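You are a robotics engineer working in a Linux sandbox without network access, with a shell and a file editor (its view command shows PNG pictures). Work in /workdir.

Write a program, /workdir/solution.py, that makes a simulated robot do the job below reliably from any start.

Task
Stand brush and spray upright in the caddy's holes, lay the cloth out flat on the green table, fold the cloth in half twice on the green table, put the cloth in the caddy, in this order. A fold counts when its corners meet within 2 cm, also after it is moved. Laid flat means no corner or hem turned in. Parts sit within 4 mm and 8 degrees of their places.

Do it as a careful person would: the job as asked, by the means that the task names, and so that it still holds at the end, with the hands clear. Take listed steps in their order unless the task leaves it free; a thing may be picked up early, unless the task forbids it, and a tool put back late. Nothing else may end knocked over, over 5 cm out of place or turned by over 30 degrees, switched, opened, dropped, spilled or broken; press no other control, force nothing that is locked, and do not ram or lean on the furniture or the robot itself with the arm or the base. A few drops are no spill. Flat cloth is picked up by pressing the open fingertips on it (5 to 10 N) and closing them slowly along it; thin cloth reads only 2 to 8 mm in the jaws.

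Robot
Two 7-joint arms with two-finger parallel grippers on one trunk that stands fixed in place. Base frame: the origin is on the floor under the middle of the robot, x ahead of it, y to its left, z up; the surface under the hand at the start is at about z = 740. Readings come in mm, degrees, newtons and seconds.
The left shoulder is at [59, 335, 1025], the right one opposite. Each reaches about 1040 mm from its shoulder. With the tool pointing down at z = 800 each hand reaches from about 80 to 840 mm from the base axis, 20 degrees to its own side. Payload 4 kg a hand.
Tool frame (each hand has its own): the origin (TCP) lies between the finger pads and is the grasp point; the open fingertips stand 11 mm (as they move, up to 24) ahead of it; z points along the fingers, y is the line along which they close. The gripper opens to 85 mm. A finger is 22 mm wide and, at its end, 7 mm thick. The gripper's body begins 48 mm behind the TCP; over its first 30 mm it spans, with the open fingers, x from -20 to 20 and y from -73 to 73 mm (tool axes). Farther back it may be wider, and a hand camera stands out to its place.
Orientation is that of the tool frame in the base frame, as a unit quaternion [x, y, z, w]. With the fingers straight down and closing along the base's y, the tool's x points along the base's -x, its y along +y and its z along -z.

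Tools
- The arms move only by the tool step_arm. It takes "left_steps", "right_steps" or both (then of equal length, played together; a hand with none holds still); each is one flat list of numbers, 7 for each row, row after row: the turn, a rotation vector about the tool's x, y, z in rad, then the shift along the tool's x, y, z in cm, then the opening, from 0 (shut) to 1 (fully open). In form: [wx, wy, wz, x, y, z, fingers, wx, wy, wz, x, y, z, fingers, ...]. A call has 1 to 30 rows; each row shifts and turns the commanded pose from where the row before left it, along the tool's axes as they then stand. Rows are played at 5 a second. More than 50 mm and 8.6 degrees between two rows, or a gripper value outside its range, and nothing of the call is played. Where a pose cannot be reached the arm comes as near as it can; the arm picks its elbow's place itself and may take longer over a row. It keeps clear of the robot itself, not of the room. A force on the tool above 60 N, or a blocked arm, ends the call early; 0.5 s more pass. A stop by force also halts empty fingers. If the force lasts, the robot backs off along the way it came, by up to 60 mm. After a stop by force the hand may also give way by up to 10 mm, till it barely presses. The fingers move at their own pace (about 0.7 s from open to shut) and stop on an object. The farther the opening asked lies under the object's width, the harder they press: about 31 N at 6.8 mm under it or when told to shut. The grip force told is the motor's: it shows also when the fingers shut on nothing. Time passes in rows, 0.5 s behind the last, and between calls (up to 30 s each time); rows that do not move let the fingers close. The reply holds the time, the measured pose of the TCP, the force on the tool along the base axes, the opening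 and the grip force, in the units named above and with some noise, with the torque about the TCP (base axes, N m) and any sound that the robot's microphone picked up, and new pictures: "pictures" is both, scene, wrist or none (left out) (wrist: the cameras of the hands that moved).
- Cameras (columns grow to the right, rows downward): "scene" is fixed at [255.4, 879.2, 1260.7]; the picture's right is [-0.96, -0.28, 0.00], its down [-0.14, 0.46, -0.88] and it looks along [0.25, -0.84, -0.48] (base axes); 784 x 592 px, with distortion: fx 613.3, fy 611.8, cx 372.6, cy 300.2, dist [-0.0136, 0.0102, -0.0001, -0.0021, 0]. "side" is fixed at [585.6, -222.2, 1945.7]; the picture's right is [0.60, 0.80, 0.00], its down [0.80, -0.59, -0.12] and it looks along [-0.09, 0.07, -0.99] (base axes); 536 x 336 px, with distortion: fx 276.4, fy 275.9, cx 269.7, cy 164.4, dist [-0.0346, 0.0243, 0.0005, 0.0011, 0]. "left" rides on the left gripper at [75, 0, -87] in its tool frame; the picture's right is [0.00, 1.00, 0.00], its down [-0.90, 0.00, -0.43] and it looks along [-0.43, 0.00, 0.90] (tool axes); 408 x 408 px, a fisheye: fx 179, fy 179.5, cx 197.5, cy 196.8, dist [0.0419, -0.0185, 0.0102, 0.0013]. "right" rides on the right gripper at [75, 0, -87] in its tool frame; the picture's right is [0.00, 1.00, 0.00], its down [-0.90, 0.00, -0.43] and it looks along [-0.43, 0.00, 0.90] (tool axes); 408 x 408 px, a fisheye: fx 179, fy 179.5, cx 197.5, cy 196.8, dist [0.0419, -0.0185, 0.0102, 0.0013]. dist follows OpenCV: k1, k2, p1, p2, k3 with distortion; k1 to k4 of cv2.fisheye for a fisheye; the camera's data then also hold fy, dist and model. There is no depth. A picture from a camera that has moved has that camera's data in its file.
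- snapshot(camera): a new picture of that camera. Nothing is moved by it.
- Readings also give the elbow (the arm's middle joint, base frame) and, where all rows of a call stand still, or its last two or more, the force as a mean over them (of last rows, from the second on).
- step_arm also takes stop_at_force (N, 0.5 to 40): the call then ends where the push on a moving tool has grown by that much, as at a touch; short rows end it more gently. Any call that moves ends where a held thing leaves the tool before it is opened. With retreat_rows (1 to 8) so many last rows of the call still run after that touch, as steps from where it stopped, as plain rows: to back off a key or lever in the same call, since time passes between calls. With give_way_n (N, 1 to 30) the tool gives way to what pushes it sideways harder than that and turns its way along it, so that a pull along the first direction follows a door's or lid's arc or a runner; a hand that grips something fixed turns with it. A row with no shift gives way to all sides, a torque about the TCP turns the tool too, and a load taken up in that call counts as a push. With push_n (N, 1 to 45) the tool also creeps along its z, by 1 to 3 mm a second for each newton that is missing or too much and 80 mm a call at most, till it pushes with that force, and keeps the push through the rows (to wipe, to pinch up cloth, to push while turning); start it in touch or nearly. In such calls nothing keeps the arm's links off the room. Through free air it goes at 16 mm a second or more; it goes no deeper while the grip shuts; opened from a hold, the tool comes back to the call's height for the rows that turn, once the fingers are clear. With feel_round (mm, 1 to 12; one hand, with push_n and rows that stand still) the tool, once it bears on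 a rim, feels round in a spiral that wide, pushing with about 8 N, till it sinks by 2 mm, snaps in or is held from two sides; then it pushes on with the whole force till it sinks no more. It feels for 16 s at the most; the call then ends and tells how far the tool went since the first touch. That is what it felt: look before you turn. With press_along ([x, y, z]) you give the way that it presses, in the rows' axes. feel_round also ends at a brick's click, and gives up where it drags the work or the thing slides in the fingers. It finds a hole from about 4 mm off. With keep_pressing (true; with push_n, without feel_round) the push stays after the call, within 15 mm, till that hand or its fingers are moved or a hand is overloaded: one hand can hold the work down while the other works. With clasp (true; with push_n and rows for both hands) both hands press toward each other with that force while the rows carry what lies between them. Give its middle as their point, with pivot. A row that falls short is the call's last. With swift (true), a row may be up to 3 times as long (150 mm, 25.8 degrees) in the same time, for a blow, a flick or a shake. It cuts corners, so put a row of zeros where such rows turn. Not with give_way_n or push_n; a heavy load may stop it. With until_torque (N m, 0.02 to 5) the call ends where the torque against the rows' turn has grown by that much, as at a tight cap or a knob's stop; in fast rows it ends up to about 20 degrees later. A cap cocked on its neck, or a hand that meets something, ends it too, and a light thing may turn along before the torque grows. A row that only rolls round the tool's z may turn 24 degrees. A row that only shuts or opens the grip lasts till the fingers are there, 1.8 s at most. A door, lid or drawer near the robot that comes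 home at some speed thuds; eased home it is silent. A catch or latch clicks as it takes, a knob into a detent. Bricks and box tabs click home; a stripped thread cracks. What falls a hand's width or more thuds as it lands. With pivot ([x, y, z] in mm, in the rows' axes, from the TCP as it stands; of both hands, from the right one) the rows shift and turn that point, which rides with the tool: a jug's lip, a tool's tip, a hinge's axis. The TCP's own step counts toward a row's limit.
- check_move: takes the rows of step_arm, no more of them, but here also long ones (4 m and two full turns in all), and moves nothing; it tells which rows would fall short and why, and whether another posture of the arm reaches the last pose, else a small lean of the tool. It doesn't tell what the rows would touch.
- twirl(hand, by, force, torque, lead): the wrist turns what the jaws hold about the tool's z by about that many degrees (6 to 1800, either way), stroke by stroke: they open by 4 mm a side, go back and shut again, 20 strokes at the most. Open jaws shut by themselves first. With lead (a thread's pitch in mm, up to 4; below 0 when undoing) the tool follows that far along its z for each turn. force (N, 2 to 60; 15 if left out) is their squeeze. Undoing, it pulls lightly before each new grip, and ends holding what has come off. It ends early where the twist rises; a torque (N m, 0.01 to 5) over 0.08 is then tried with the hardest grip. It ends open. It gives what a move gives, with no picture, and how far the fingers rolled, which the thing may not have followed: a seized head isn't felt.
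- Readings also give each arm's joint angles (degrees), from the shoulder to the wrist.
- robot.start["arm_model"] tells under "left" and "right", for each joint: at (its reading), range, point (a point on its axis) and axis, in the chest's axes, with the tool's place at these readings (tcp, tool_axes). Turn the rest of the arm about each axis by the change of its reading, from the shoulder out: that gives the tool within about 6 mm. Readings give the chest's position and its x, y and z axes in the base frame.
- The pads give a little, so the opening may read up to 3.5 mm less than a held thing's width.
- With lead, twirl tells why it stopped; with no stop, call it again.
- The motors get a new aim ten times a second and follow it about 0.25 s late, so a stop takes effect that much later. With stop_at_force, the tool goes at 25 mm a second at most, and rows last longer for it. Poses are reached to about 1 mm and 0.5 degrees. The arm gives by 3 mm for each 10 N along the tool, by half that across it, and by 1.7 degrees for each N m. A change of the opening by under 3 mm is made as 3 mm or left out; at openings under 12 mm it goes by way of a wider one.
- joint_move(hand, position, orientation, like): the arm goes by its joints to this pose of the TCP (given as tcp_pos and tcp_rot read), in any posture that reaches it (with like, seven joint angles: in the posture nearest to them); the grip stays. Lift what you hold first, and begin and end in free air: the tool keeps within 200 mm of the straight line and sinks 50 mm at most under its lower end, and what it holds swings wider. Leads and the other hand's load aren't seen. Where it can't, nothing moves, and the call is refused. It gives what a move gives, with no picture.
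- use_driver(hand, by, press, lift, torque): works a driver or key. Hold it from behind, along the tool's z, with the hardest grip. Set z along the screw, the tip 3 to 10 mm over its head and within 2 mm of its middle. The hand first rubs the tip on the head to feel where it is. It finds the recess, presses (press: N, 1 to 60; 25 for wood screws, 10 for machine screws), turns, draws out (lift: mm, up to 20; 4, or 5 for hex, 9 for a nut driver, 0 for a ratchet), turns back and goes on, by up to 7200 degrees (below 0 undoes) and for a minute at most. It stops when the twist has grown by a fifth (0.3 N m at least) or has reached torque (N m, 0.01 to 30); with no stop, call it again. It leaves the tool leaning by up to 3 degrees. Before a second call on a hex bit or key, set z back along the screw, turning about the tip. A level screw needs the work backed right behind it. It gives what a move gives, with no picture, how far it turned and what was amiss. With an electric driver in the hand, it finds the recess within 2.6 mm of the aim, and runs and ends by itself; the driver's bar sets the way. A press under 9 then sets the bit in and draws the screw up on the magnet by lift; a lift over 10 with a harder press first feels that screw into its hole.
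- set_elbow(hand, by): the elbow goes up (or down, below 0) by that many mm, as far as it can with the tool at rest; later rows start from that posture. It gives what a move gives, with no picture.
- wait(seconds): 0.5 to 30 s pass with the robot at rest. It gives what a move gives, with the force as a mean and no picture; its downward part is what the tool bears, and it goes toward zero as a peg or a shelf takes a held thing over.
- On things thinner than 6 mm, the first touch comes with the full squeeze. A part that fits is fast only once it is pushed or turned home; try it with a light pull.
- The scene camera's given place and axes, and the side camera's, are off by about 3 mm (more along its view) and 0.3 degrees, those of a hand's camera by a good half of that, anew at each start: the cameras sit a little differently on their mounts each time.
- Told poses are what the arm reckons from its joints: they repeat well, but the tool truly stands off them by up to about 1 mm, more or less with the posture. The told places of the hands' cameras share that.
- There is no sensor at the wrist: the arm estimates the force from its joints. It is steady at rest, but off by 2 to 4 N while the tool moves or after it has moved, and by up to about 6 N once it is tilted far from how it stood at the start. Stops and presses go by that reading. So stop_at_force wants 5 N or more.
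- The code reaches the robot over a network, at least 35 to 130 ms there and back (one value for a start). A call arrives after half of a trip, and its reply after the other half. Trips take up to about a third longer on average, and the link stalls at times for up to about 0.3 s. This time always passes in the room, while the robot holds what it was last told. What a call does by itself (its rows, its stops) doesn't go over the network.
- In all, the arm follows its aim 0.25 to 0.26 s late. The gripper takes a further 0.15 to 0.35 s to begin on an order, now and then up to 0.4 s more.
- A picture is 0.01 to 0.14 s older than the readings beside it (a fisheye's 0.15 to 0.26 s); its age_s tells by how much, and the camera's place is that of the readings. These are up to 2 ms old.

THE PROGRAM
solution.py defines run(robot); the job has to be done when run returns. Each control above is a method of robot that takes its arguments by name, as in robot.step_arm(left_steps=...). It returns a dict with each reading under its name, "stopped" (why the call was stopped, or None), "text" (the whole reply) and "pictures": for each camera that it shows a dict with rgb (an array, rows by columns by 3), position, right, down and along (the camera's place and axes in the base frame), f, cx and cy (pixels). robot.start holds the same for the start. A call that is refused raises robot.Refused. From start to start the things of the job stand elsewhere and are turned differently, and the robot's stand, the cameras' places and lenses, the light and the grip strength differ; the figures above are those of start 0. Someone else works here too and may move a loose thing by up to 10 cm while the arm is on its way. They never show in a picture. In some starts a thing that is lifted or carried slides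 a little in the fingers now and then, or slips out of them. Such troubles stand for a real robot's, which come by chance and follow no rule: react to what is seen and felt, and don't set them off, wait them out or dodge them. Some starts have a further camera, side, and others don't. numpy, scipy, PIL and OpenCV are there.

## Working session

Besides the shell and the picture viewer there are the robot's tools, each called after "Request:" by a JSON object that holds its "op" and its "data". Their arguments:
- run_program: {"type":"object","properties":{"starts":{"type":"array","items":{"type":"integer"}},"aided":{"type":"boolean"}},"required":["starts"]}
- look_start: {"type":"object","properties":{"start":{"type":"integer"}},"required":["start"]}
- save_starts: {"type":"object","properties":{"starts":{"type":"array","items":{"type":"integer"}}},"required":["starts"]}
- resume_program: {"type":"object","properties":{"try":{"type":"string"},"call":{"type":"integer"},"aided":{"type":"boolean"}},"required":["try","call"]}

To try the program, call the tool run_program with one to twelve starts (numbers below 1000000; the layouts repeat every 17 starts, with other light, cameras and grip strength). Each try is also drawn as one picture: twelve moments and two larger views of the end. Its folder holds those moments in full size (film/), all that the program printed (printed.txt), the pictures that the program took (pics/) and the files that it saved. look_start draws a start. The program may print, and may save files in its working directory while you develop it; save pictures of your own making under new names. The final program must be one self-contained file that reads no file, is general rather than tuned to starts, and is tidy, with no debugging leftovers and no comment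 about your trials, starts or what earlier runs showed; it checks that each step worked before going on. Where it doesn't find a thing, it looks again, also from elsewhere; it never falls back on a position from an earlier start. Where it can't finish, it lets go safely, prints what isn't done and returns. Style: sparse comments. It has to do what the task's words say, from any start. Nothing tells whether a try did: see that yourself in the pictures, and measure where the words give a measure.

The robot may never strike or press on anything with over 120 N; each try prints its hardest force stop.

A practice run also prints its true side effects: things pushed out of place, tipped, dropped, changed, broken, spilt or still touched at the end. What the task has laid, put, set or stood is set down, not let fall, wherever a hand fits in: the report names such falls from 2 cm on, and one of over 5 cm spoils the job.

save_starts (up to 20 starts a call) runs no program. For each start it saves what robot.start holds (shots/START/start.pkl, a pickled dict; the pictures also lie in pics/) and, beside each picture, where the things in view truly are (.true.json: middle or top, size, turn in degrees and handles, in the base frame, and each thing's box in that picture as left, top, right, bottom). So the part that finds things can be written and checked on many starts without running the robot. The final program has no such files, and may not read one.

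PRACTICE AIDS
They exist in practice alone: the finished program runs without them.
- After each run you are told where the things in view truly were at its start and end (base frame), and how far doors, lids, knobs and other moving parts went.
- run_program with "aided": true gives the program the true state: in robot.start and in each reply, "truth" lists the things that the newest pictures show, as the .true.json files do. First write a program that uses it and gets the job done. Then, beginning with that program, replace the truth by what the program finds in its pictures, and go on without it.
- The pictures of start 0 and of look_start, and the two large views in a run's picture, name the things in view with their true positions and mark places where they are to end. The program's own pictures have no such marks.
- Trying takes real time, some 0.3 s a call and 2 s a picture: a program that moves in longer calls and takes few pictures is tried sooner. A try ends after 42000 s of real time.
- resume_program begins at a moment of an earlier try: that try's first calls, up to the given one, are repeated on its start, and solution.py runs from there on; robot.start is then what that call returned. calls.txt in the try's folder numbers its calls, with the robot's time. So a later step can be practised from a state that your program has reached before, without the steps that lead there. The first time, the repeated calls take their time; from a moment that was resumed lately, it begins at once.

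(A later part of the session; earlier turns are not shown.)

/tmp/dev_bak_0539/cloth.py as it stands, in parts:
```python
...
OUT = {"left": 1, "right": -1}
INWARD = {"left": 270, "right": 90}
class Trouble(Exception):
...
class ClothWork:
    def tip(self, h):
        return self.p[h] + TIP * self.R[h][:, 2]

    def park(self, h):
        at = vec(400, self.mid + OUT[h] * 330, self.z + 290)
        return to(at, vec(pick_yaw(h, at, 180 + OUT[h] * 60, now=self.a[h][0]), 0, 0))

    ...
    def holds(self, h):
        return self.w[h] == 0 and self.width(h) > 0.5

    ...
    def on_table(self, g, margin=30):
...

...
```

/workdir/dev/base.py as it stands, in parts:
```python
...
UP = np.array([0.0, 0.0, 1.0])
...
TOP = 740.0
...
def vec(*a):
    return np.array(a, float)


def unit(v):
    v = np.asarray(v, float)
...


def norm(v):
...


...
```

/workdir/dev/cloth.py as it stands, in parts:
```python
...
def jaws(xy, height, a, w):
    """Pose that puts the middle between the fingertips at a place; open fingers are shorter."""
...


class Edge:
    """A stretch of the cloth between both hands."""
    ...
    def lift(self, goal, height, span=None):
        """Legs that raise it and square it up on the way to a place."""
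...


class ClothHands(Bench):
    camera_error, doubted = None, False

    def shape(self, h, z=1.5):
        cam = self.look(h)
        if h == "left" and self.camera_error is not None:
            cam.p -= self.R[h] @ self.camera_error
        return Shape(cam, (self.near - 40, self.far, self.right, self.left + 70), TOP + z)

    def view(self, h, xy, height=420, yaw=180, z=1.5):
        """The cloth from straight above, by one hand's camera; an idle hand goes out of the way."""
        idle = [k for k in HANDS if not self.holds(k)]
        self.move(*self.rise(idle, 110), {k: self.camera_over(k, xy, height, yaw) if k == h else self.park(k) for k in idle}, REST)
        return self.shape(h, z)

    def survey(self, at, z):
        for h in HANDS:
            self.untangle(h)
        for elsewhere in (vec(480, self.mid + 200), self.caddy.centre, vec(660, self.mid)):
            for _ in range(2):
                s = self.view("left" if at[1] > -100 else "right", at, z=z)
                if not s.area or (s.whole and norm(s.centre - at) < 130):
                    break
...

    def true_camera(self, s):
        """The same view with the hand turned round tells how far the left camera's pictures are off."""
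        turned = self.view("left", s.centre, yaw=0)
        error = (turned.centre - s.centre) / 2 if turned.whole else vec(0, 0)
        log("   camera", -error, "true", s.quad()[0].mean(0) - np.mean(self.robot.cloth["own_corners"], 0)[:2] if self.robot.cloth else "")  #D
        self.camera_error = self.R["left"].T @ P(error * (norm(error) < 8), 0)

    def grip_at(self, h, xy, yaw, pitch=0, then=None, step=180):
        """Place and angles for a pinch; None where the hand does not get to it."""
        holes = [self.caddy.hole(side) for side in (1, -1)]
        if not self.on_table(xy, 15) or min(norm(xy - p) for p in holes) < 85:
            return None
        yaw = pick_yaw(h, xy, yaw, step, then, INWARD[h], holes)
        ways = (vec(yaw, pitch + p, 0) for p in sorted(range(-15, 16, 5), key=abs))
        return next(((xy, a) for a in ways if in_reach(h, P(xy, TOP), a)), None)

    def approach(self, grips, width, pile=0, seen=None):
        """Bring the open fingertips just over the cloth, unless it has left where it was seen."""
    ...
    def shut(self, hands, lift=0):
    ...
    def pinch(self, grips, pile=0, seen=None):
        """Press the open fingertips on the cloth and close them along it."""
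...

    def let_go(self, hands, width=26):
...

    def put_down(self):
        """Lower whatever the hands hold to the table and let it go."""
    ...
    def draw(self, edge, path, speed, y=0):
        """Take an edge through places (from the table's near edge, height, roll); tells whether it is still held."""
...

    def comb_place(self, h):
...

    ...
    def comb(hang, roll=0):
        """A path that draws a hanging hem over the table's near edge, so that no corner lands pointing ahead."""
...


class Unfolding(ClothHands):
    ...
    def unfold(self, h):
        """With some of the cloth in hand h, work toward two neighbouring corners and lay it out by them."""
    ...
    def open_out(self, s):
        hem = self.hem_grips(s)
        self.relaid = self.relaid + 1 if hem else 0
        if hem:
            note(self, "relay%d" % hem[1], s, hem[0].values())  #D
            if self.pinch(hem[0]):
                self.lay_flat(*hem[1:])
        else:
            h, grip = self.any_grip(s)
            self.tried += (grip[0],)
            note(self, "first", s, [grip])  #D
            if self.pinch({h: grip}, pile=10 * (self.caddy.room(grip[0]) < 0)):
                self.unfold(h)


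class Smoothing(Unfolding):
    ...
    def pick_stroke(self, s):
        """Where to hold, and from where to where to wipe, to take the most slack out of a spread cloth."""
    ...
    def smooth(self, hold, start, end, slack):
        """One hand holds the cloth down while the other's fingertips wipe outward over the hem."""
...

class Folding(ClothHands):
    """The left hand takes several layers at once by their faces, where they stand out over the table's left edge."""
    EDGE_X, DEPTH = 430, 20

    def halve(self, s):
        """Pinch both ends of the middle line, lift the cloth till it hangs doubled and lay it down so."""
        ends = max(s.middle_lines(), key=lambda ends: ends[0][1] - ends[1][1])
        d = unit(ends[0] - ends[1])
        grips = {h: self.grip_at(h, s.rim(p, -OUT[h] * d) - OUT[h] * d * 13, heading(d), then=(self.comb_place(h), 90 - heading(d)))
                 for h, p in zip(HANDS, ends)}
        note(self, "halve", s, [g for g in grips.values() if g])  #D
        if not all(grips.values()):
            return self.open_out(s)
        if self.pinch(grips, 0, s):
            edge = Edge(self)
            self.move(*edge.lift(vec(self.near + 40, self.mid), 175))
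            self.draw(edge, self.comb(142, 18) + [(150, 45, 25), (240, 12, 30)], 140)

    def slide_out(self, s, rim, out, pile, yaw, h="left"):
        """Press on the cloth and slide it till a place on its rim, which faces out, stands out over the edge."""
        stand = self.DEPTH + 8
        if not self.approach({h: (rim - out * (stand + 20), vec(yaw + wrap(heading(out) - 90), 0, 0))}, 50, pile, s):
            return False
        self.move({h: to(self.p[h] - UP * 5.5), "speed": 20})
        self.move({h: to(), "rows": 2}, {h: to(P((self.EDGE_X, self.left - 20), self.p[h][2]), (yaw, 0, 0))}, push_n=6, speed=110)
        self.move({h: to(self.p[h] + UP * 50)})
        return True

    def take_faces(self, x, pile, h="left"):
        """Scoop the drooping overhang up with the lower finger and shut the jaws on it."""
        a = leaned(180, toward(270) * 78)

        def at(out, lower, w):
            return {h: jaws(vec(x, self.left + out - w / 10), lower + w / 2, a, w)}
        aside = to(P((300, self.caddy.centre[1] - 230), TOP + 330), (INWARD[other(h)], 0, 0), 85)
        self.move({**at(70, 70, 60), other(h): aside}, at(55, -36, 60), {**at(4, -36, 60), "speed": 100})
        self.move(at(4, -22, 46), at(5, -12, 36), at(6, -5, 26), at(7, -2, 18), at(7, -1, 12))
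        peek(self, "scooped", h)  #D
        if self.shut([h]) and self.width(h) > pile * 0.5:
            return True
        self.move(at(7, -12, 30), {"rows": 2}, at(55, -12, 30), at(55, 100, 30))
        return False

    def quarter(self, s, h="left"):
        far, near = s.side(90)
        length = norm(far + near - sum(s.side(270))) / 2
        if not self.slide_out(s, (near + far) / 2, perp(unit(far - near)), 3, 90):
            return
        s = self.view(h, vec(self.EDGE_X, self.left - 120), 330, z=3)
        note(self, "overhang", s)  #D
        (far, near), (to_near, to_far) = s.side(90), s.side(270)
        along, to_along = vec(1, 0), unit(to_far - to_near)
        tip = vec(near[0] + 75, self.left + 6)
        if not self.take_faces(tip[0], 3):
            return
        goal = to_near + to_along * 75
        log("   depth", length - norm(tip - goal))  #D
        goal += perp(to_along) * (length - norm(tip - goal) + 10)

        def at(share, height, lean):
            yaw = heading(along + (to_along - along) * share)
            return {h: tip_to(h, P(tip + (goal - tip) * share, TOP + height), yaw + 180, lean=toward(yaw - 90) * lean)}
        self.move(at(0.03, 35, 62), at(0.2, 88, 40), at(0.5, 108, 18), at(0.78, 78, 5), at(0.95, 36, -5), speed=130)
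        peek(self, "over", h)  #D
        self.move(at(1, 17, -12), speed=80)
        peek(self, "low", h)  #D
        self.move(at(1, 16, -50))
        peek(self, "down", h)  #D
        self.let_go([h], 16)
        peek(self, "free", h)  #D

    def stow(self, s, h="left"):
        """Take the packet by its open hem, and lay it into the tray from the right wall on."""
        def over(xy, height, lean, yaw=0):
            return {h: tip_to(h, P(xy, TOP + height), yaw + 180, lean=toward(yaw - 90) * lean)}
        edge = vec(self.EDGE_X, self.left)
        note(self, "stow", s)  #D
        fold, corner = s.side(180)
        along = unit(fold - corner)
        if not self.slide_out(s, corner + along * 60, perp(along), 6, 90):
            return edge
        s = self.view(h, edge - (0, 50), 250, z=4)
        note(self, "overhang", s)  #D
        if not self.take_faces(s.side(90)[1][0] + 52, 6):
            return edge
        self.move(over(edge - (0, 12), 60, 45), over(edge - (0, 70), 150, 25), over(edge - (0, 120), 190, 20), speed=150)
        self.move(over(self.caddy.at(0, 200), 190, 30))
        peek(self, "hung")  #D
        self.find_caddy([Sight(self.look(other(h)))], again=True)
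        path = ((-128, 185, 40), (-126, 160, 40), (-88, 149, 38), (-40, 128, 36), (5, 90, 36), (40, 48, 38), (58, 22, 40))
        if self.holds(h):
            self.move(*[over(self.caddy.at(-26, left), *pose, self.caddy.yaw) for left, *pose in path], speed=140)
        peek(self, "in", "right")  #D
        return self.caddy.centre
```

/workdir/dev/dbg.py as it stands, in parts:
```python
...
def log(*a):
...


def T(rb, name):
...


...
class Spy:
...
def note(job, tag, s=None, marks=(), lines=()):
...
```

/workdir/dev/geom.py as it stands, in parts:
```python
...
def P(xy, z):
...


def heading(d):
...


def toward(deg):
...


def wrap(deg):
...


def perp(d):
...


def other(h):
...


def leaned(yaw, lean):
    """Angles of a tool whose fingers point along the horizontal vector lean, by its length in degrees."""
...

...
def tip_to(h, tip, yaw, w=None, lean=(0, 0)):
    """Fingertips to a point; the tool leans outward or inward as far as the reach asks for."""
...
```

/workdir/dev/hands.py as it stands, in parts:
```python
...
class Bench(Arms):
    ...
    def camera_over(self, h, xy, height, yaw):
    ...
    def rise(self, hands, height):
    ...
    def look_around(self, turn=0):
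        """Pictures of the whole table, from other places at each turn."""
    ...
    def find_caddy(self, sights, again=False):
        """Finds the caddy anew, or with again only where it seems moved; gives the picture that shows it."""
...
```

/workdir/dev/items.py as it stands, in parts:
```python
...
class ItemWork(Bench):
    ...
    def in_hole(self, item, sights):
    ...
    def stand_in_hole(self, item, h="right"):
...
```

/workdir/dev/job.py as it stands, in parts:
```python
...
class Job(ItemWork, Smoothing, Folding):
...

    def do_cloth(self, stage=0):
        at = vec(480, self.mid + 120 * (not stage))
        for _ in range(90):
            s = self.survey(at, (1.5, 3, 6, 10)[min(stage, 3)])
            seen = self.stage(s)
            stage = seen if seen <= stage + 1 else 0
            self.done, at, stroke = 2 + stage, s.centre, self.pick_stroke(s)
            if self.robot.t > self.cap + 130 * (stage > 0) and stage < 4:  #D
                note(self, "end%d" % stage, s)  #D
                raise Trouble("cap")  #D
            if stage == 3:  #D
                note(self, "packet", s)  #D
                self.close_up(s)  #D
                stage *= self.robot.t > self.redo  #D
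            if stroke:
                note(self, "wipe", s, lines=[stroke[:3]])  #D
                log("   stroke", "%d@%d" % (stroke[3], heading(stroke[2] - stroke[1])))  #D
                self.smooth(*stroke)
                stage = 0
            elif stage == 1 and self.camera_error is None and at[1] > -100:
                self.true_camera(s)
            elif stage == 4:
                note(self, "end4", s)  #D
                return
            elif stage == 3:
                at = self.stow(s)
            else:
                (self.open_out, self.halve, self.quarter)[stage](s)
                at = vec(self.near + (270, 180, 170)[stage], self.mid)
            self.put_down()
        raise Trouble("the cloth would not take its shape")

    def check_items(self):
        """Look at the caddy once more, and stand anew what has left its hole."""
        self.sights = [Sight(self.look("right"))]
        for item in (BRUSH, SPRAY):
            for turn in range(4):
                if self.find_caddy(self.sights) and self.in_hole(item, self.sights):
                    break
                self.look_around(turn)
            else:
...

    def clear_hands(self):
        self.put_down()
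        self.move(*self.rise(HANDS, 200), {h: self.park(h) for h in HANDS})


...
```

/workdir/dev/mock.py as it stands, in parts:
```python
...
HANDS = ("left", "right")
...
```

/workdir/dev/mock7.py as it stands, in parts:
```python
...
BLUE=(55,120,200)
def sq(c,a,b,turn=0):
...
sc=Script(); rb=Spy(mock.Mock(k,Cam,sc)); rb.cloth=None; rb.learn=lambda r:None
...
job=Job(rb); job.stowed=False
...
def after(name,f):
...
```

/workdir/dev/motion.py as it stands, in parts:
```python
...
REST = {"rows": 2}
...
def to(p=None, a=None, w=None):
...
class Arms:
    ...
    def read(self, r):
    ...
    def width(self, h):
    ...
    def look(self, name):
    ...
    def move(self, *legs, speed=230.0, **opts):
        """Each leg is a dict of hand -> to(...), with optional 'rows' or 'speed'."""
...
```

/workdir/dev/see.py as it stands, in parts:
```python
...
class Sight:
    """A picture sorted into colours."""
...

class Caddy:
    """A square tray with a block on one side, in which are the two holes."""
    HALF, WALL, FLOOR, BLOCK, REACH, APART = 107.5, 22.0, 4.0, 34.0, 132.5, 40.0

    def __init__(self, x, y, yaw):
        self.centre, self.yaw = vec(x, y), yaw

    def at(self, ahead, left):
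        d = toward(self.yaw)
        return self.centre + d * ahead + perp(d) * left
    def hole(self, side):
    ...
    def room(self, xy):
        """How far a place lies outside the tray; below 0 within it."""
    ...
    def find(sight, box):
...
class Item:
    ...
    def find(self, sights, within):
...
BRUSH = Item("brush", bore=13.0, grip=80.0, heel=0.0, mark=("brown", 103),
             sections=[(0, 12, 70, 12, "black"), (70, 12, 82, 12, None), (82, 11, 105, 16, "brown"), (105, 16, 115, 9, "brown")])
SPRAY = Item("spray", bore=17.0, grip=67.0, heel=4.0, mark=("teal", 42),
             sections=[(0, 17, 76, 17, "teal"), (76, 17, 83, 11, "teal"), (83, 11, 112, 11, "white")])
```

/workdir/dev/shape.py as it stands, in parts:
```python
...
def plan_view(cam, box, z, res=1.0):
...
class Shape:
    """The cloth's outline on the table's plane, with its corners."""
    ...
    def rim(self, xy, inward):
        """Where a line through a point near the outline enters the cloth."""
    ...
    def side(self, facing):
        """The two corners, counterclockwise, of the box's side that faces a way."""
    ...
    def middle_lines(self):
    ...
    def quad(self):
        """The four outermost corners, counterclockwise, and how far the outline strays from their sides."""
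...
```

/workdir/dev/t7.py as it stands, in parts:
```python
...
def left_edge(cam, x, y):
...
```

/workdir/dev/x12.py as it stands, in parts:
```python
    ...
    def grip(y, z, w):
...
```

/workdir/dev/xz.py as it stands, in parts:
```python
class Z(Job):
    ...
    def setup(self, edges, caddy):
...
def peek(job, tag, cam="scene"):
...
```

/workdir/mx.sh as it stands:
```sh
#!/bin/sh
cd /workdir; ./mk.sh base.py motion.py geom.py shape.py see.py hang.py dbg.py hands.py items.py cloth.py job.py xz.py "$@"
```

```bash
cd /workdir; mkdir -p dev/old/r043; cp dev/*.py dev/old/r043/ 2>/dev/null; python3 - <<'EOF'
import re
p='/workdir/dev/cloth.py'; s=open(p).read()

s=s.replace('''    camera_error, doubted = None, False

    def shape(self, h, z=1.5):
        cam = self.look(h)
        if h == "left" and self.camera_error is not None:
            cam.p -= self.R[h] @ self.camera_error
        return Shape(cam, (self.near - 40, self.far, self.right, self.left + 70), TOP + z)

    def view(self, h, xy, height=420, yaw=180, z=1.5):
        """The cloth from straight above, by one hand's camera; an idle hand goes out of the way."""
        idle = [k for k in HANDS if not self.holds(k)]
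        self.move(*self.rise(idle, 110), {k: self.camera_over(k, xy, height, yaw) if k == h else self.park(k) for k in idle}, REST)
        return self.shape(h, z)
''','''    camera_error, doubted = vec(0, 0, 0), False

    def true_look(self, h):
        cam = self.look(h)
        cam.p -= self.R[h] @ self.camera_error * (h == "left")
        return cam

    def shape(self, h, z=1.5):
        return Shape(self.true_look(h), (self.near - 40, self.far, self.right, self.left + 70), TOP + z)

    def view(self, h, xy, height=420, yaw=180, z=1.5):
        """The cloth from straight above, by one hand's camera; an idle hand goes out of the way."""
        idle, f = [k for k in HANDS if not self.holds(k)], other(h)
        apart = [{f: to(self.park(f)["p"])}] if f in idle and norm(self.p[h] - self.p[f]) < 230 else []
        self.move(*self.rise(idle, 110), *apart,
                  {k: self.camera_over(k, xy, height, yaw) if k == h else self.park(k) for k in idle}, REST)
        return self.shape(h, z)
''')

a=s.index('    def true_camera(self, s):'); b=s.index('    def grip_at(')
s=s[:a]+s[b:]

a=s.index('class Folding(')
s=s[:a]+'''class Folding(ClothHands):
    """The left hand takes several layers at once by their faces, where they stand out over the table's left edge."""
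    OVERHANG = 27
    edge = None

    def take_bearings(self, s, h="left"):
        """The same view with the hand turned round tells how far its pictures are off; then find the left edge closely."""
        if s.centre[1] > -100:
            turned = self.view(h, s.centre, yaw=0)
            error = (turned.centre - s.centre) / 2 if turned.whole else vec(0, 0)
            log("   camera", -error, "true", s.quad()[0].mean(0) - np.mean(self.robot.cloth["own_corners"], 0)[:2] if self.robot.cloth else "")  #D
            self.camera_error = self.R[h].T @ P(error * (norm(error) < 8), 0)
        near = vec(430, self.left)
        self.move({h: self.camera_over(h, near, 240, 160)}, REST)
        self.edge = vec(near[0], left_edge(self.true_look(h), near))
        log("   edge %.1f" % (self.edge[1] - T(self.robot, "green table")["top"][1] - 440))  #D

    def halve(self, s):
        """Pinch both ends of the middle line, lift the cloth till it hangs doubled and lay it down so."""
        ends = max(s.middle_lines(), key=lambda ends: ends[0][1] - ends[1][1])
        d = unit(ends[0] - ends[1])
        grips = {h: self.grip_at(h, s.rim(p, -OUT[h] * d) - OUT[h] * d * 13, heading(d), then=(self.comb_place(h), 90 - heading(d)))
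                 for h, p in zip(HANDS, ends)}
        note(self, "halve", s, [g for g in grips.values() if g])  #D
        if not all(grips.values()):
            self.open_out(s)
        elif self.pinch(grips, 0, s):
            edge = Edge(self)
            self.move(*edge.lift(vec(self.near + 40, self.mid), 175))
            self.draw(edge, self.comb(142, 18) + [(150, 45, 25), (240, 12, 30)], 140)
        return vec(self.near + 180, self.mid)

    def slide(self, s, start, turn, end, pile, h="left"):
        """Press on the cloth with two fingertips and slide it to a place, turning it on the way."""
        if not self.approach({h: (start, vec(90 - turn, 0, 0))}, 50, pile, s):
            return False
        self.move({h: to(self.p[h] - UP * 5.5), "speed": 20})
        self.move({h: to(), "rows": 2}, {h: to(P(end, self.p[h][2]), (90, 0, 0))}, push_n=6, speed=110)
        self.move({h: to(self.p[h] + UP * 50)})
        return True

    def take_faces(self, x, pile, h="left"):
        """Scoop the drooping overhang up with the lower finger and shut the jaws on it."""
        a = leaned(180, toward(270) * 78)

        def at(out, lower, w):
            return {h: jaws(vec(x, self.edge[1] + out - w / 10), lower + w / 2, a, w)}
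        aside = to(P((300, self.caddy.centre[1] - 230), TOP + 330), (INWARD[other(h)], 0, 0), 85)
        self.move({**at(70, 70, 60), other(h): aside}, at(55, -36, 60), {**at(4, -36, 60), "speed": 100})
        self.move(at(4, -22, 46), at(5, -12, 36), at(6, -5, 26), at(7, -2, 18), at(7, -1, 12))
        peek(self, "scooped", h)  #D
        if self.shut([h]) and self.width(h) > pile * 0.5:
            return True
        self.move(at(7, -12, 30), {"rows": 2}, at(55, -12, 30), at(55, 100, 30))
        return False

    def take_at_edge(self, s, rim, out, along, pile, h="left"):
        """Slide the cloth till a place on its rim stands out over the edge, and grip that side so far from its near corner.
        Gives the outline there; where the grip fails, the cloth is drawn back onto the table."""
        if not self.slide(s, rim - out * (self.OVERHANG + 20), wrap(90 - heading(out)), self.edge - (0, 20), pile):
            return None
        for tried in (False, True):
            s = self.view(h, self.edge - (0, 90), 330, z=pile)
            note(self, "overhang", s)  #D
            if not s.area:
                return None
            near = s.side(90)[1]
            log("   over %.0f" % (near[1] - self.edge[1]), *["%.0f:%d" % (c[1] - self.edge[1], c[2] - TOP) for c in (self.robot.cloth or {}).get("own_corners", []) if c[1] > self.edge[1] - 40])  #D
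            if not tried and 12 < near[1] - self.edge[1] < 60 and self.take_faces(near[0] + along, pile):
                return s
        back = sum(s.side(270)) / 2 + (0, 45)
        self.slide(s, back, 0, back - (0, 90), pile)

    def quarter(self, s, h="left"):
        """Carry the strip's left end over onto its right end, landing low so that the corners keep their places."""
        far, near = s.side(90)
        length = norm(far + near - sum(s.side(270))) / 2
        note(self, "quarter", s)  #D
        s = self.take_at_edge(s, (near + far) / 2, perp(unit(far - near)), 75, 3)
        if s:
            tip, (to_near, to_far) = self.tip(h)[:2], s.side(270)
            along = unit(to_far - to_near)
            goal = to_near + along * 75
            log("   depth", length - norm(tip - goal))  #D
            goal += perp(along) * (length - norm(tip - goal) + 10)

            def at(share, height, lean):
                return self.held_at(tip + (goal - tip) * share, height, lean, heading(along) * share)
            self.move(at(0.03, 35, 62), at(0.2, 88, 40), at(0.5, 108, 18), at(0.78, 78, 5), at(0.95, 36, -5), speed=130)
            self.move(at(1, 17, -12), speed=80)
            self.move(at(1, 16, -50))
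            peek(self, "down", h)  #D
            self.let_go([h], 16)
        return self.edge - (0, 210)

    @staticmethod
    def held_at(xy, height, lean, yaw=0, h="left"):
        return {h: tip_to(h, P(xy, TOP + height), yaw + 180, lean=toward(yaw - 90) * lean)}

    def stow(self, s, h="left"):
        """Take the packet by its open hem, and lay it into the tray from the right wall on."""
        note(self, "stow", s)  #D
        fold, corner = s.side(180)
        along = unit(fold - corner)
        if not self.take_at_edge(s, corner + along * 60, perp(along), 52, 6):
            return self.edge - (0, 150)
        self.move(*[self.held_at(self.edge - (0, y), *pose) for y, *pose in ((12, 60, 45), (70, 150, 25), (120, 190, 20))], speed=150)
        self.move(self.held_at(self.caddy.at(0, 200), 190, 30))
        peek(self, "hung")  #D
        self.find_caddy([Sight(self.look(other(h)))], again=True)
        path = ((-128, 185, 40), (-126, 160, 40), (-88, 149, 38), (-40, 128, 36), (5, 90, 36), (40, 48, 38), (58, 22, 40))
        if self.holds(h):
            self.move(*[self.held_at(self.caddy.at(-26, left), *pose, self.caddy.yaw) for left, *pose in path], speed=140)
        peek(self, "in", "right")  #D
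        return self.caddy.centre
'''
s=s.replace('''            if self.pinch({h: grip}, pile=10 * (self.caddy.room(grip[0]) < 0)):
                self.unfold(h)
''','''            if self.pinch({h: grip}, pile=10 * (self.caddy.room(grip[0]) < 0)):
                self.unfold(h)
        return vec(self.near + 270, self.mid)
''')
open(p,'w').write(s)

p='/workdir/dev/see.py'; s=open(p).read()
s=s.replace('''class Caddy:
''','''def left_edge(cam, near, rim=4.5):
    """Where the top ends near a place on its left edge; the green shows a rim's width beyond that."""
    box, res = (near[0] - 70, near[0] + 70, near[1] - 16, near[1] + 24), 0.5
    across = plan_view(cam, box, TOP, res).mean(0)
    across -= across[-12:].mean(0)
    green = across[:12].mean(0)
    return box[2] + res * np.clip(across @ green / (green @ green), 0, 1).sum() - rim


class Caddy:
''',1)
open(p,'w').write(s)

p='/workdir/dev/job.py'; s=open(p).read()
a=s.index('    def do_cloth('); b=s.index('    def clear_hands(')
s=s[:a]+'''    def do_cloth(self, stage=0):
        at = vec(480, self.mid + 120 * (not stage))
        for _ in range(90):
            s = self.survey(at, (1.5, 3, 6, 10)[min(stage, 3)])
            seen = self.stage(s)
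            stage = seen if seen <= stage + 1 else 0
            self.done, at, stroke = 2 + stage, s.centre, self.pick_stroke(s)
            if self.robot.t > self.cap + 150 * (stage > 0) and stage < 4:  #D
                note(self, "end%d" % stage, s)  #D
                raise Trouble("cap")  #D
            if stage == 4 and self.robot.t < self.redo:  #D
                note(self, "end4", s)  #D
                self.check_items()  #D
                stage = 0  #D
            if stroke:
                note(self, "wipe", s, lines=[stroke[:3]])  #D
                log("   stroke", "%d@%d" % (stroke[3], heading(stroke[2] - stroke[1])))  #D
                self.smooth(*stroke)
                stage = 0
            elif stage == 4:
                note(self, "end4", s)  #D
                return
            elif stage and self.edge is None:
                self.take_bearings(s)
            else:
                at = (self.open_out, self.halve, self.quarter, self.stow)[stage](s)
            self.put_down()
        raise Trouble("the cloth would not take its shape")

    def check_items(self):
        """Look at the caddy once more, and stand anew what has left its hole."""
        self.sights = [Sight(self.look("right"))]
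        for item in (BRUSH, SPRAY):
            for turn in range(3):
                if self.find_caddy(self.sights) and self.in_hole(item, self.sights):
                    break
                self.look_around(turn)
                if item.find(self.sights, lambda xy: self.on_table(xy) and norm(xy - self.caddy.hole(self.side[item])) > 45) is not None:
                    self.stand_in_hole(item)
                    break

'''+s[b:]
open(p,'w').write(s)
EOF
cat > dev/x13.py <<'EOF'


def run(robot):
    robot = Spy(robot)
    j = Z(robot)
    j.setup((188, 880, -486, 402), (345, -330))
    s = j.survey(vec(370, 0), 3)
    j.take_bearings(s)
    s = j.survey(vec(370, 0), 3)
    j.stage(s)
    at = j.quarter(s)
    j.put_down()
    s = j.survey(at, 6)
    if j.stage(s) != 3:
        return
    at = j.stow(s)
    j.put_down()
    s = j.survey(at, 10)
    j.stage(s)
    note(j, "end", s)
    j.clear_hands()
EOF
./mx.sh x13.py; cat dev/mock7.py; sed -n 1,98p dev/mock.py
```

```text
ok
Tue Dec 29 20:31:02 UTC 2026
import sys,os
os.makedirs('/tmp/mk_start0',exist_ok=True); os.chdir('/tmp/mk_start0')
if os.path.exists('log.txt'): os.remove('log.txt')
exec(open('/workdir/solution.py').read())
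sys.path.insert(0,'/workdir/dev'); import mock, json, glob
k=int(sys.argv[1]); variant=sys.argv[2]; K=int(sys.argv[3]) if len(sys.argv)>3 else 0
TT={t['name']:t for f in glob.glob(f'/workdir/shots/{k}/pics/*.true.json') for t in json.load(open(f))['things']}
tb=TT['green table']['top']
BLUE=(55,120,200)
def sq(c,a,b,turn=0):
    d=toward(turn); return [P(vec(*c)+d*i*a/2+perp(d)*j*b/2,741.5) for i,j in ((1,1),(-1,1),(-1,-1),(1,-1))]
class Script:
    n=0; st=0; k=0
    def held(s,m,h): return 4.0
    def polys(s,m,cam):
        hi=[h for h in HANDS if m.w[h]==0 and m.p[h][2]>1200]
        if hi:
            t=m.p[hi[0]]+24*m.R[hi[0]][:,2]; return [([t,t+vec(60,0,-250),t+vec(0,0,-400),t+vec(-60,0,-250)],BLUE)]
        if any(m.w[h]==0 for h in HANDS) and s.st==0:
            x=max(345,job.near+60); return [([vec(x,job.mid+200,741),vec(x+210,job.mid+10,741),vec(x,job.mid-180,741)],BLUE)]
        mid=job.mid; N=job.near
        c=vec(N+210,mid) if variant!='n' else vec(max(325,N+85)+150,mid)
        turn={'a':8,'r':-12,'s':0,'n':5}[variant]
        if s.st==0: return [(sq((430,200 if variant!='r' else -60),150,120,20),BLUE)]
        if s.st==1 and s.k<4: return [(sq(c,280,315,turn) if variant!='s' else sq(c,315,280,turn),BLUE)]
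        return [([None,sq((N+250 if variant!='n' else 520,mid),314,314,2),sq((N+170,mid),155,315),sq((N+150,mid+20),156,156),sq(job.caddy.centre,155,155)][s.st],BLUE)]
sc=Script(); rb=Spy(mock.Mock(k,Cam,sc)); rb.cloth=None; rb.learn=lambda r:None
def jm(hand,position,orientation,like):
    log('JOINT MOVE',hand,np.round(rb._r.arm[hand].q)); a=rb._r.arm[hand]; a.q=np.array(like,float); rb._r.R[hand]=Rot.from_quat(orientation).as_matrix(); a.go(rb._r.p[hand],rb._r.R[hand]); return rb._r.reply()
rb._r.joint_move=jm
job=Job(rb); job.stowed=False
job.near,job.far,job.right,job.left=tb[0]-345,tb[0]+345,tb[1]-440,tb[1]+440
job.caddy=Caddy(tb[0]-190,tb[1]-290,0); job.mid=max(0,job.caddy.centre[1]+107.5+215)
job.find_caddy=lambda s,again=False:True
job.move({"left": job.camera_over("left", vec(500, 200), 470, 270),"right": job.camera_over("right", vec(530, -320), 470, 90)})
def after(name,f):
    g=getattr(job,name)
    def w(*a):
        r=g(*a); f(); return r
    setattr(job,name,w)
def setst(n):
    def f(): sc.st=n; sc.k+=(n==1)
    return f
after('open_out',setst(1)); after('smooth',setst(1)); after('halve',setst(2)); after('quarter',setst(3)); after('stow',setst(4))
job.cap=1e9; job.redo=0; job.last_held=vec(1,0)
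job.do_cloth()
print('table',tb,'t',rb.t)
for l in open('log.txt'):
    if 'MOCK' in l: print('   ',l.split('|')[0][:14],l[l.index('MOCK'):].strip())
    elif l.startswith('==') or 'JOINT' in l or 'moved' in l: print(l.split()[2] if l.startswith('==') else l.strip(),end=' ')
print()
"""Kinematic stand-in for the robot, to catch coding errors and unreachable poses before a real try."""
import pickle, sys, os, math, numpy as np, cv2
from scipy.spatial.transform import Rotation as Rot
HANDS = ("left", "right")


class Arm:
    def __init__(s, m):
        s.m = {k: np.array(v, float) for k, v in m.items()}
        s.q = s.m["at"].copy()

    def fk(s, q):
        R, t, pts, axs = np.eye(3), np.array([0, 0, 1024.7]), [], []
        for i in range(7):
            p, a = s.m["point"][i], s.m["axis"][i]
            pts.append(R @ p + t); axs.append(R @ a)
            Ri = Rot.from_rotvec(a / np.linalg.norm(a) * math.radians(q[i] - s.m["at"][i])).as_matrix()
            t = t + R @ (p - Ri @ p); R = R @ Ri
        return R @ s.m["tcp"] + t, R @ s.m["tool_axes"].T, np.array(pts), np.array(axs)

    def go(s, p, R):
        for it in range(40):
            P, Q, pts, axs = s.fk(s.q)
            e = np.r_[p - P, 300 * Rot.from_matrix(R @ Q.T).as_rotvec()]
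            if np.abs(e).max() < 0.3: break
            J = np.r_[np.cross(axs, P - pts).T, 300 * axs.T]
            lo, hi = s.m["range"].T
            free = np.where(np.minimum(s.q - lo, hi - s.q) < 8, 0.1, 1.0)
            Jw = J * free
            dq = free * (Jw.T @ np.linalg.solve(Jw @ Jw.T + 30 * np.eye(6), e))
            s.q = np.clip(s.q + np.degrees(dq) / max(1, np.abs(np.degrees(dq)).max() / 6), lo, hi)
        s.pts = np.array([pts[1], pts[3], pts[5], P - 60 * Q[:, 2]])
        return np.linalg.norm(e[:3]), np.degrees(np.linalg.norm(e[3:]) / 300)


def gap(a, b):
    t = np.linspace(0, 1, 15)[:, None]
    A = np.concatenate([a[i] + (a[i + 1] - a[i]) * t for i in range(3)]); B = np.concatenate([b[i] + (b[i + 1] - b[i]) * t for i in range(3)])
    return np.linalg.norm(A[:, None] - B, axis=2).min() - 92


class Mock:
    class Refused(Exception): pass

    def __init__(s, k, Cam, script):
        s.start = pickle.load(open(f"/workdir/shots/{k}/start.pkl", "rb"))
        s.Cam, s.script, s.t, s.n = Cam, script, 0, 0
        s.arm = {h: Arm(s.start["arm_model"][h]) for h in HANDS}
        s.p = {h: np.array(s.start[h + "_tcp_pos"], float) for h in HANDS}
        s.R = {h: Rot.from_quat(s.start[h + "_tcp_rot"]).as_matrix() for h in HANDS}
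        s.w = {h: 85.0 for h in HANDS}
        for h in HANDS: s.arm[h].go(s.p[h], s.R[h])
        s.truth = None

    def reply(s, text=""):
        r = {"time": round(s.t, 1), "stopped": None, "text": text, "pictures": {}, "truth": s.truth}
        for h in HANDS:
            r.update({h + "_tcp_pos": s.p[h].round(1).tolist(), h + "_tcp_rot": Rot.from_matrix(s.R[h]).as_quat().tolist(), h + "_force": [0, 0, 0], h + "_torque": [0, 0, 0],
                      h + "_width": round(max(s.w[h], s.script.held(s, h)), 1), h + "_grasp_force": 20, h + "_joint angles": s.arm[h].q.tolist()})
        return r

    def step_arm(s, left_steps=None, right_steps=None, **o):
        rows = {h: np.reshape(x, (-1, 7)) for h, x in zip(HANDS, (left_steps, right_steps)) if x is not None}
        n = {len(x) for x in rows.values()}
        assert len(n) == 1 and 1 <= max(n) <= 30
        text = []
        for i in range(max(n)):
            for h, x in rows.items():
                k = 3 if o.get("swift") else 1
                assert np.linalg.norm(x[i, 3:6]) <= 5 * k and np.linalg.norm(x[i, :3]) <= math.radians(8.6 * k) and 0 <= x[i, 6] <= 1, (h, i, x[i])
                s.p[h] = s.p[h] + s.R[h] @ x[i, 3:6] * 10
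                s.R[h] = s.R[h] @ Rot.from_rotvec(x[i, :3]).as_matrix()
                s.w[h] = x[i, 6] * 85
                e = s.arm[h].go(s.p[h], s.R[h])
                if e[0] > 2 or e[1] > 1: text.append(f"MOCK {h} row {i} short {e[0]:.0f} mm {e[1]:.0f} deg")
            g = gap(s.arm["left"].pts, s.arm["right"].pts)
            if g < 25: text.append(f"MOCK row {i} arms gap {g:.0f}")
        s.t += max(n) * 0.2 + 0.6
        return s.reply("\n".join(text[:1] + text[1:][-1:]))

    def wait(s, seconds):
        s.t += seconds
        return s.reply()

    def snapshot(s, camera):
        pic = dict(s.start["pictures"][camera])
        if camera in HANDS:
            R = s.R[camera]
            pic.update(position=s.p[camera] + R @ [75, 0, -87], right=R @ [0, 1, 0], down=R @ [-0.9, 0, -0.43], along=R @ [-0.43, 0, 0.9])
            cam = s.Cam(pic)
            im = np.full((408, 408, 3), (150, 185, 155), np.uint8)
            for poly, colour in s.script.polys(s, cam):
                poly = np.array(poly, float)
                pts = np.concatenate([a + (b - a) * np.linspace(0, 1, 30)[:, None] for a, b in zip(poly, np.roll(poly, -1, 0))])
                cv2.fillPoly(im, [np.round(cam.project(pts) * 16).astype(np.int32)], colour, cv2.LINE_AA, 4)
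            pic["rgb"] = im
        r = s.reply(); r["pictures"] = {camera: pic}
        return r
```

```bash
cd /workdir; python3 - <<'EOF'
p='/workdir/dev/mock7.py'; s=open(p).read()
s=s.replace("        if s.st==0: return [(sq((430,200","        if s.over: return [(sq((430,job.edge[1]+27-(157 if s.st==2 else 78)),156,314 if s.st==2 else 156),BLUE)]\n        if s.st==0: return [(sq((430,200")
s=s.replace("n=0; st=0; k=0","n=0; st=0; k=0; over=False")
s=s.replace("sq((N+150,mid+20),156,156)","sq((430,job.left-210),156,156)")
s=s.replace("def f(): sc.st=n; sc.k+=(n==1)","def f(): sc.st=n; sc.k+=(n==1); sc.over=False")
s=s.replace("job.cap=1e9;","after('slide',lambda: setattr(sc,'over',True)); left_edge=lambda cam,near: near[1]; peek=lambda *a:None\njob.cap=1e9;")
open(p,'w').write(s)
EOF
cp solution.py /tmp/x13_build.py; ./mk.sh base.py motion.py geom.py shape.py see.py hang.py dbg.py hands.py items.py cloth.py job.py; ls shots | tr '\n' ' '; for k in 0 1 3 5 11 13 14 15; do python3 dev/mock7.py $k a; done; cp /tmp/x13_build.py solution.py
```

```text
ok
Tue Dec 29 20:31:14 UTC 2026
0 1 10 11 12 13 14 15 16 2 3 4 5 6 7 8 9 table [535.0, -40.0, 740.0] t 220.4
first hang tent wipe relay-1 wipe halve quarter overhang stow overhang JOINT MOVE left [ 19.   5.  22. 103.  -2.  73. -57.] end4 
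table [585.0, 10.0, 740.0] t 215.2
first hang tent wipe relay-1 wipe halve quarter overhang stow overhang JOINT MOVE left [ 59.  30. 101. 103. -30.  84. -13.] end4 
table [585.0, -40.0, 740.0] t 212.2
first hang tent wipe relay-1 wipe halve quarter overhang stow overhang end4 
table [535.0, -140.0, 740.0] t 216.4
first hang tent wipe relay-1 wipe halve quarter overhang stow overhang end4 
table [635.0, -90.0, 740.0] t 216.8
first hang tent wipe relay-1 wipe halve quarter overhang stow overhang JOINT MOVE right [ 24.   5.  27. 103.  -2.  73. -57.] end4 
table [585.0, -90.0, 740.0] t 211.6
first hang tent wipe relay-1 wipe halve quarter overhang stow overhang end4 
table [535.0, -90.0, 740.0] t 215.4
first hang tent wipe relay-1 wipe halve JOINT MOVE right [-61.  28. -89. 100.  28.  80.  87.] quarter overhang stow overhang end4 
table [535.0, 10.0, 740.0] t 224.4
first hang tent wipe relay-1 wipe JOINT MOVE left [-66.  37. -98. 100.  37.  87.  83.] halve quarter overhang stow overhang JOINT MOVE left [ -1.   6.   7. 102.  -1.  73. -52.] end4 
```

Request:
{"op": "resume_program", "data": {"try": "031_start76", "call": 107, "aided": true}}

```text
start 76: the program ran to its end; ended at 345 s after 58 calls; force stops 0; side effects: none; picture: runs/044_start76/film.png
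truly, at the start (base frame, mm): dusting brush middle [641.0, -310.0, 797.0], turned 104.0 degrees; screen spray middle [573.0, -242.0, 796.0], turned 64.0 degrees; cloth middle [437.0, 295.0, 757.0], its own corners [[518.0, 209.0, 742.0], [454.0, 243.0, 741.0], [328.0, 385.0, 741.0], [485.0, 253.0, 759.0]], 22% lying open; green table top [535.0, -40.0, 740.0], turned -90.0 degrees; caddy top [345.0, -330.0, 744.0], turned -90.0 degrees; spam tile middle [500.0, -798.0, 811.0], turned -90.0 degrees; fake review tile middle [425.0, -829.0, 789.0], turned -90.0 degrees; complaint tile middle [500.0, -860.0, 811.0], turned -90.0 degrees; spam tile middle [425.0, -891.0, 789.0], turned -90.0 degrees; fake review tile middle [500.0, -922.0, 811.0], turned -90.0 degrees; complaint tile middle [425.0, -953.0, 789.0], turned -90.0 degrees; spam tile middle [500.0, -984.0, 811.0], turned -90.0 degrees; caddy middle [370.0, -330.0, 757.0], turned -90.0 degrees; leaflet middle [714.0, -885.0, 873.0], turned -90.0 degrees
truly, at the end (base frame, mm): dusting brush middle [478.0, -291.0, 801.0], turned 103.0 degrees; screen spray middle [477.0, -370.0, 800.0], turned 78.0 degrees; cloth middle [337.0, -326.0, 751.0], its own corners [[273.0, -242.0, 748.0], [279.0, -243.0, 747.0], [271.0, -241.0, 745.0], [280.0, -246.0, 751.0]], 24% lying open; green table top [535.0, -40.0, 740.0], turned -90.0 degrees; caddy top [345.0, -330.0, 744.0], turned -90.0 degrees; caddy middle [370.0, -330.0, 757.0], turned -90.0 degrees
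```

```bash
cd /workdir; cut -c1-250 runs/044_start76/log.txt
```

```text
  #1 t=232.7  | l [294.9, -0.9, 1072.7] F[-0.9, -0.6, -0.4] w85.1 g0.0 j[75, 13, 26, 87, -6, 81, -48] | r [399.9, -330.3, 1040.1] F[0.2, 0.4, 0.5] w26.4 g0.0 j[-20, 6, -22, 101, 2, 73, 117]
  #4 t=239.3  | l [438.8, 1.2, 1072.5] F[0.7, -0.3, -0.3] w85.1 g0.1 j[39, 27, -4, 67, 2, 86, 138] | r [399.9, -330.3, 1040.1] F[0.7, 0.4, 0.5] w26.4 g0.0 j[-20, 6, -22, 101, 2, 73, 117]
   camera [ 0.6 -1.4] true [78.4 -1.3]
  #6 t=245.1  | l [357.0, 427.1, 892.7] F[0.1, -0.9, -0.6] w85.1 g0.1 j[11, 15, 36, 125, -13, 44, 53]
   edge 1.2
  #8 t=248.6  | l [295.8, -0.3, 1073.0] F[1.1, -1.0, 1.2] w85.1 g0.1 j[64, 13, 13, 86, -3, 81, -52] | r [400.0, -330.1, 1040.1] F[-0.2, 1.2, 0.5] w26.4 g0.2 j[-20, 7, -22, 101, 2, 73, 117]
   stage? area 0.495 stray 5.4 skew 4.3 whole True [154.  157.9 315.  319.5] gaps [  7.   8. 309. 313. 317. 321.] open 0.50
== 01 quarter call=10 t=248.6 real=47 true [[284, 161, 745], [287, -152, 743], [287, -160, 741], [289, 157, 742]] top 751.0 open 0.5
     area 0.545 whole True [[ 288.5 -157.9] a95 r[153, 309] b1.9 w0.86] [[ 442.5 -157. ] a88 r[309, 153] b2.6 w0.95] [[442.2 158. ] a87 r[157, 309] b2.5 w0.95] [[284.4 161.6] a88 r[309, 157] b2.4 w0.96]
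  #11 t=252.6  | l [363.4, 113.6, 870.2] F[-0.5, -0.3, -0.1] w50.4 g0.0 j[36, 22, 1, 116, 0, 42, 55] | r [400.0, -330.0, 1040.2] F[-0.1, 0.5, 0.5] w26.4 g0.0 j[-20, 6, -22, 101, 2, 73, 118]
  #13 t=254.0  | l [362.0, 114.1, 785.5] F[-0.7, -0.5, 0.2] w50.4 g0.0 j[36, 33, 0, 120, 0, 26, 55]
  #14 t=254.8  | l [362.7, 113.5, 767.6] F[-0.8, -1.0, -0.9] w50.4 g0.1 j[35, 36, 0, 121, 0, 24, 55]
  #15 t=255.9  | l [362.9, 113.9, 762.8] F[-0.3, 0.2, 0.9] w50.9 g0.7 j[35, 37, 0, 121, 0, 22, 55]
  #16 t=259.5 {'push_n': 6} | l [430.8, 380.6, 762.2] F[-0.1, -2.0, 5.2] w50.9 g0.8 j[-13, 37, -7, 120, 12, 23, 87]
  #17 t=260.5  | l [430.4, 381.9, 810.2] F[0.6, -1.8, -1.4] w49.9 g0.1 j[-15, 31, -10, 118, 10, 32, 88]
  #18 t=264.1  | l [355.8, 311.1, 982.8] F[0.9, 0.8, -0.7] w84.8 g0.0 j[3, 3, -1, 116, 0, 61, -4] | r [400.1, -329.9, 1040.0] F[0.5, 1.3, 0.0] w26.4 g0.2 j[-20, 6, -22, 102, 2, 72, 118]
== 02 overhang call=19 t=264.1 real=101 true [[352, 428, 738], [352, 115, 743], [352, 107, 741], [357, 424, 737]] top 751.0 open 0.51
     area 0.542 whole True [[353.1 110.1] a96 r[157, 309] b2.2 w0.82] [[507.4 107.2] a86 r[309, 153] b2.0 w0.94] [[508.2 423. ] a88 r[161, 309] b2.7 w0.94] [[353.  426.9] a88 r[309, 157] b1.7 w0.99]
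   over 26 27:-2 23:-3
  #20 t=269.1  | l [397.0, 415.7, 898.6] F[0.7, -0.3, -0.8] w69.6 g0.1 j[-37, 39, 8, 103, -36, 80, 66] | r [339.0, -468.9, 1059.1] F[0.1, 1.9, -0.2] w62.4 g0.1 j[-30, 1, -3, 103, 0, 76, 19]
  #21 t=273.1  | l [424.6, 418.3, 738.4] F[-0.6, 0.0, -2.2] w59.5 g0.2 j[-46, 80, 1, 77, -42, 95, 75] | r [299.1, -559.3, 1072.1] F[1.7, 1.7, -1.0] w83.2 g0.0 j[-36, 3, 8, 99, 0, 78, -46]
  #22 t=274.7  | l [425.1, 430.5, 749.2] F[-0.6, 1.0, -2.1] w11.5 g0.0 j[-47, 80, 1, 76, -42, 97, 74]
   peek scooped gap 321 [[352, 428, 740], [352, 115, 743], [352, 107, 741], [357, 424, 739]] top 751.00 tip [425.2 407.  744.2]
  #24 t=281.3  | l [425.0, 430.3, 749.2] F[-0.6, 1.0, -2.2] w2.9 g21.0 j[-47, 80, 1, 76, -42, 97, 74]
   pinched 2.9:21
   depth 20.43
  #25 t=285.5  | l [422.8, 149.7, 800.2] F[1.2, 1.3, 0.6] w2.9 g21.0 j[45, 36, 22, 111, -14, 38, -15]
  #26 t=286.6  | l [422.6, 132.8, 780.4] F[-1.0, -0.3, -0.4] w2.9 g20.8 j[54, 42, 28, 107, -12, 41, -22]
  #27 t=288.4  | l [424.0, 118.9, 771.5] F[-0.6, -0.5, 0.8] w2.9 g20.4 j[70, 68, 37, 78, 1, 77, -42]
   peek down gap 17 [[353, 111, 754], [353, 116, 743], [353, 108, 741], [358, 118, 754]] top 768.00 tip [424.1 137.3 756.1]
  #29 t=290.7  | l [422.9, 76.8, 807.3] F[-0.4, -1.0, -0.2] w15.7 g0.1 j[71, 67, 37, 70, 1, 86, -42]
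  #30 t=293.6  | l [355.4, 191.4, 1072.8] F[0.3, -0.5, 0.1] w85.1 g0.0 j[66, 2, 43, 100, -1, 79, -23] | r [400.1, -329.9, 1039.4] F[0.4, 1.0, 0.9] w83.2 g0.1 j[-12, 6, -13, 102, 1, 72, -61]
   stage? area 0.244 stray 2.0 skew 2.6 whole True [153.3 154.3 154.5 158.5] gaps [ 4.  4.  6.  8.  9. 11.] open 0.25
== 03 stow call=32 t=293.6 real=340 true [[351, 110, 744], [353, 116, 743], [352, 108, 741], [354, 118, 746]] top 761.0 open 0.25
     area 0.269 whole True [[351.7 111. ] a92 r[153, 157] b2.6 w0.92] [[506.  110.8] a91 r[153, 153] b2.3 w0.95] [[507.  264.2] a91 r[157, 153] b3.0 w0.90] [[348.5 265.5] a88 r[153, 157] b3.0 w0.92]
  #33 t=296.4  | l [396.2, 169.6, 870.5] F[-0.5, 0.4, -0.3] w49.9 g0.1 j[55, 26, 40, 116, -23, 45, -2] | r [400.2, -329.8, 1039.5] F[0.4, 0.9, 0.9] w83.2 g0.0 j[-11, 6, -13, 101, 2, 73, -62]
  #35 t=297.8  | l [395.6, 170.3, 789.1] F[-0.7, -0.9, -0.1] w49.9 g0.1 j[47, 35, 30, 121, -33, 32, 7]
  #36 t=298.6  | l [396.4, 170.4, 770.3] F[1.2, 0.2, 0.7] w49.9 g0.0 j[45, 38, 27, 121, -35, 29, 9]
  #37 t=299.6  | l [396.0, 169.8, 765.2] F[0.5, -2.5, 1.6] w50.4 g0.3 j[44, 38, 26, 121, -36, 28, 10]
  #38 t=303.1 {'push_n': 6} | l [429.9, 379.8, 763.8] F[-0.9, 0.0, 6.1] w50.9 g1.0 j[-10, 37, -3, 120, 4, 23, 94]
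  #39 t=304.1  | l [429.2, 380.7, 811.4] F[-0.3, -1.7, 0.7] w49.9 g0.0 j[-11, 30, -4, 119, 4, 31, 94]
  #40 t=307.7  | l [355.0, 310.9, 983.1] F[0.4, 0.3, -0.9] w85.1 g0.0 j[10, 3, 7, 116, 0, 61, -3] | r [400.0, -329.9, 1039.5] F[0.1, 0.7, 0.6] w83.2 g0.0 j[-12, 6, -13, 102, 1, 72, -61]
== 04 overhang call=41 t=307.7 real=461 true [[370, 424, 738], [376, 422, 737], [368, 422, 736], [378, 422, 741]] top 760.0 open 0.26
     area 0.269 whole True [[373.1 268.5] a92 r[153, 153] b2.2 w0.95] [[525.8 271.1] a91 r[161, 153] b2.7 w0.93] [[524.7 433.5] a84 r[157, 161] b3.3 w0.80] [[369.5 421.2] a92 r[153, 157] b2.8 w0.91]
   over 29 23:-2 21:-3 21:-4 21:1
  #42 t=312.7  | l [419.9, 417.1, 737.3] F[-0.1, -0.3, -2.5] w60.8 g0.1 j[-48, 81, -1, 78, -40, 94, 75] | r [301.0, -560.9, 1070.0] F[1.2, 0.1, -0.2] w83.2 g0.0 j[-35, 3, 10, 99, -1, 78, -45]
  #43 t=314.3  | l [420.0, 430.8, 750.1] F[-0.1, 0.2, -2.9] w12.5 g0.0 j[-49, 80, -1, 76, -40, 96, 74]
   peek scooped gap 13 [[370, 425, 742], [376, 423, 741], [368, 423, 739], [378, 422, 747]] top 760.00 tip [420.  407.3 745.2]
  #45 t=316.3  | l [420.0, 430.8, 749.6] F[0.3, 0.3, -2.7] w4.5 g20.8 j[-49, 80, -1, 76, -40, 96, 74]
   pinched 4.5:20
  #46 t=319.3  | l [430.0, 288.4, 951.8] F[1.0, 0.1, -1.4] w4.5 g21.2 j[-4, 17, 7, 110, -25, 60, 24]
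  #47 t=322.8  | l [344.3, -117.7, 950.3] F[-0.9, -0.3, -1.6] w4.5 g21.1 j[41, 23, -6, 106, -33, 34, -22]
   peek hung gap 14 [[294, -118, 943], [300, -118, 942], [293, -114, 939], [302, -124, 944]] top 948.00 tip [ 344.3 -129.6  929.5]
  #50 t=329.4  | l [318.1, -254.9, 779.9] F[0.0, -0.2, -1.1] w4.5 g20.8 j[34, 56, -35, 102, -28, -6, -18]
   peek in gap 27 [[272, -248, 767], [277, -251, 766], [270, -246, 762], [277, -266, 779]] top 779.00 tip [ 318.1 -270.3  761.5]
  #52 t=331.8  | l [317.5, -220.1, 822.2] F[-0.4, 0.0, 0.7] w26.4 g0.1 j[29, 50, -37, 108, -29, -3, -18]
  #53 t=335.9  | l [400.9, 329.4, 1038.8] F[-0.6, 0.4, -1.6] w26.4 g0.0 j[24, 5, 26, 103, -3, 72, -56]
  #54 t=339.2 {'hand': 'left', 'position': [400.9, 329.4, 1038.8], 'like': [5, 10, 0, 100, 0, 70, -90], 'orientation': [0.7071067811882138, 0.7071067811848812, 0.0, 0.0]} | l [401.5, 329.2, 1038.2] F[-0.1, -1.1, -0.1] w26.4 g0.1 j[6, 6, 6, 102, -1, 7
  #55 t=342.6  | l [399.7, 329.8, 1039.5] F[-0.5, -0.7, 0.0] w26.4 g0.0 j[4, 5, 4, 102, 0, 72, -59] | r [268.7, -328.2, 1073.4] F[0.4, 0.4, -0.7] w83.2 g0.1 j[-12, -14, -8, 113, -2, 81, 4]
   stage? area 0.227 stray 8.3 skew 20.3 whole True [121.7 155.6 155.6 163.9] gaps [ 4.  5.  6.  8.  9. 12.] open 0.24
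== 05 end call=57 t=342.6 real=776 true [[273, -242, 748], [279, -243, 747], [271, -241, 745], [280, -246, 751]] top 772.0 open 0.24
     area 0.251 whole True [[ 253.1 -394.3] a94 r[25, 157] b3.3 w0.24] [[ 407.4 -414. ] a85 r[105, 153] b3.9 w0.76] [[ 392.9 -250.7] a106 r[121, 133] b2.8 w0.28] [[ 271.7 -239.8] a91 r[157, 121] b2.6 w0.94]
  #58 t=345.4  | l [399.5, 329.7, 1041.0] F[-0.6, -0.7, 0.0] w26.4 g0.1 j[4, 5, 4, 102, 0, 72, -59] | r [400.4, -330.3, 1039.7] F[1.2, 1.6, -0.1] w83.2 g0.0 j[-13, 6, -14, 101, 1, 73, -61]
```

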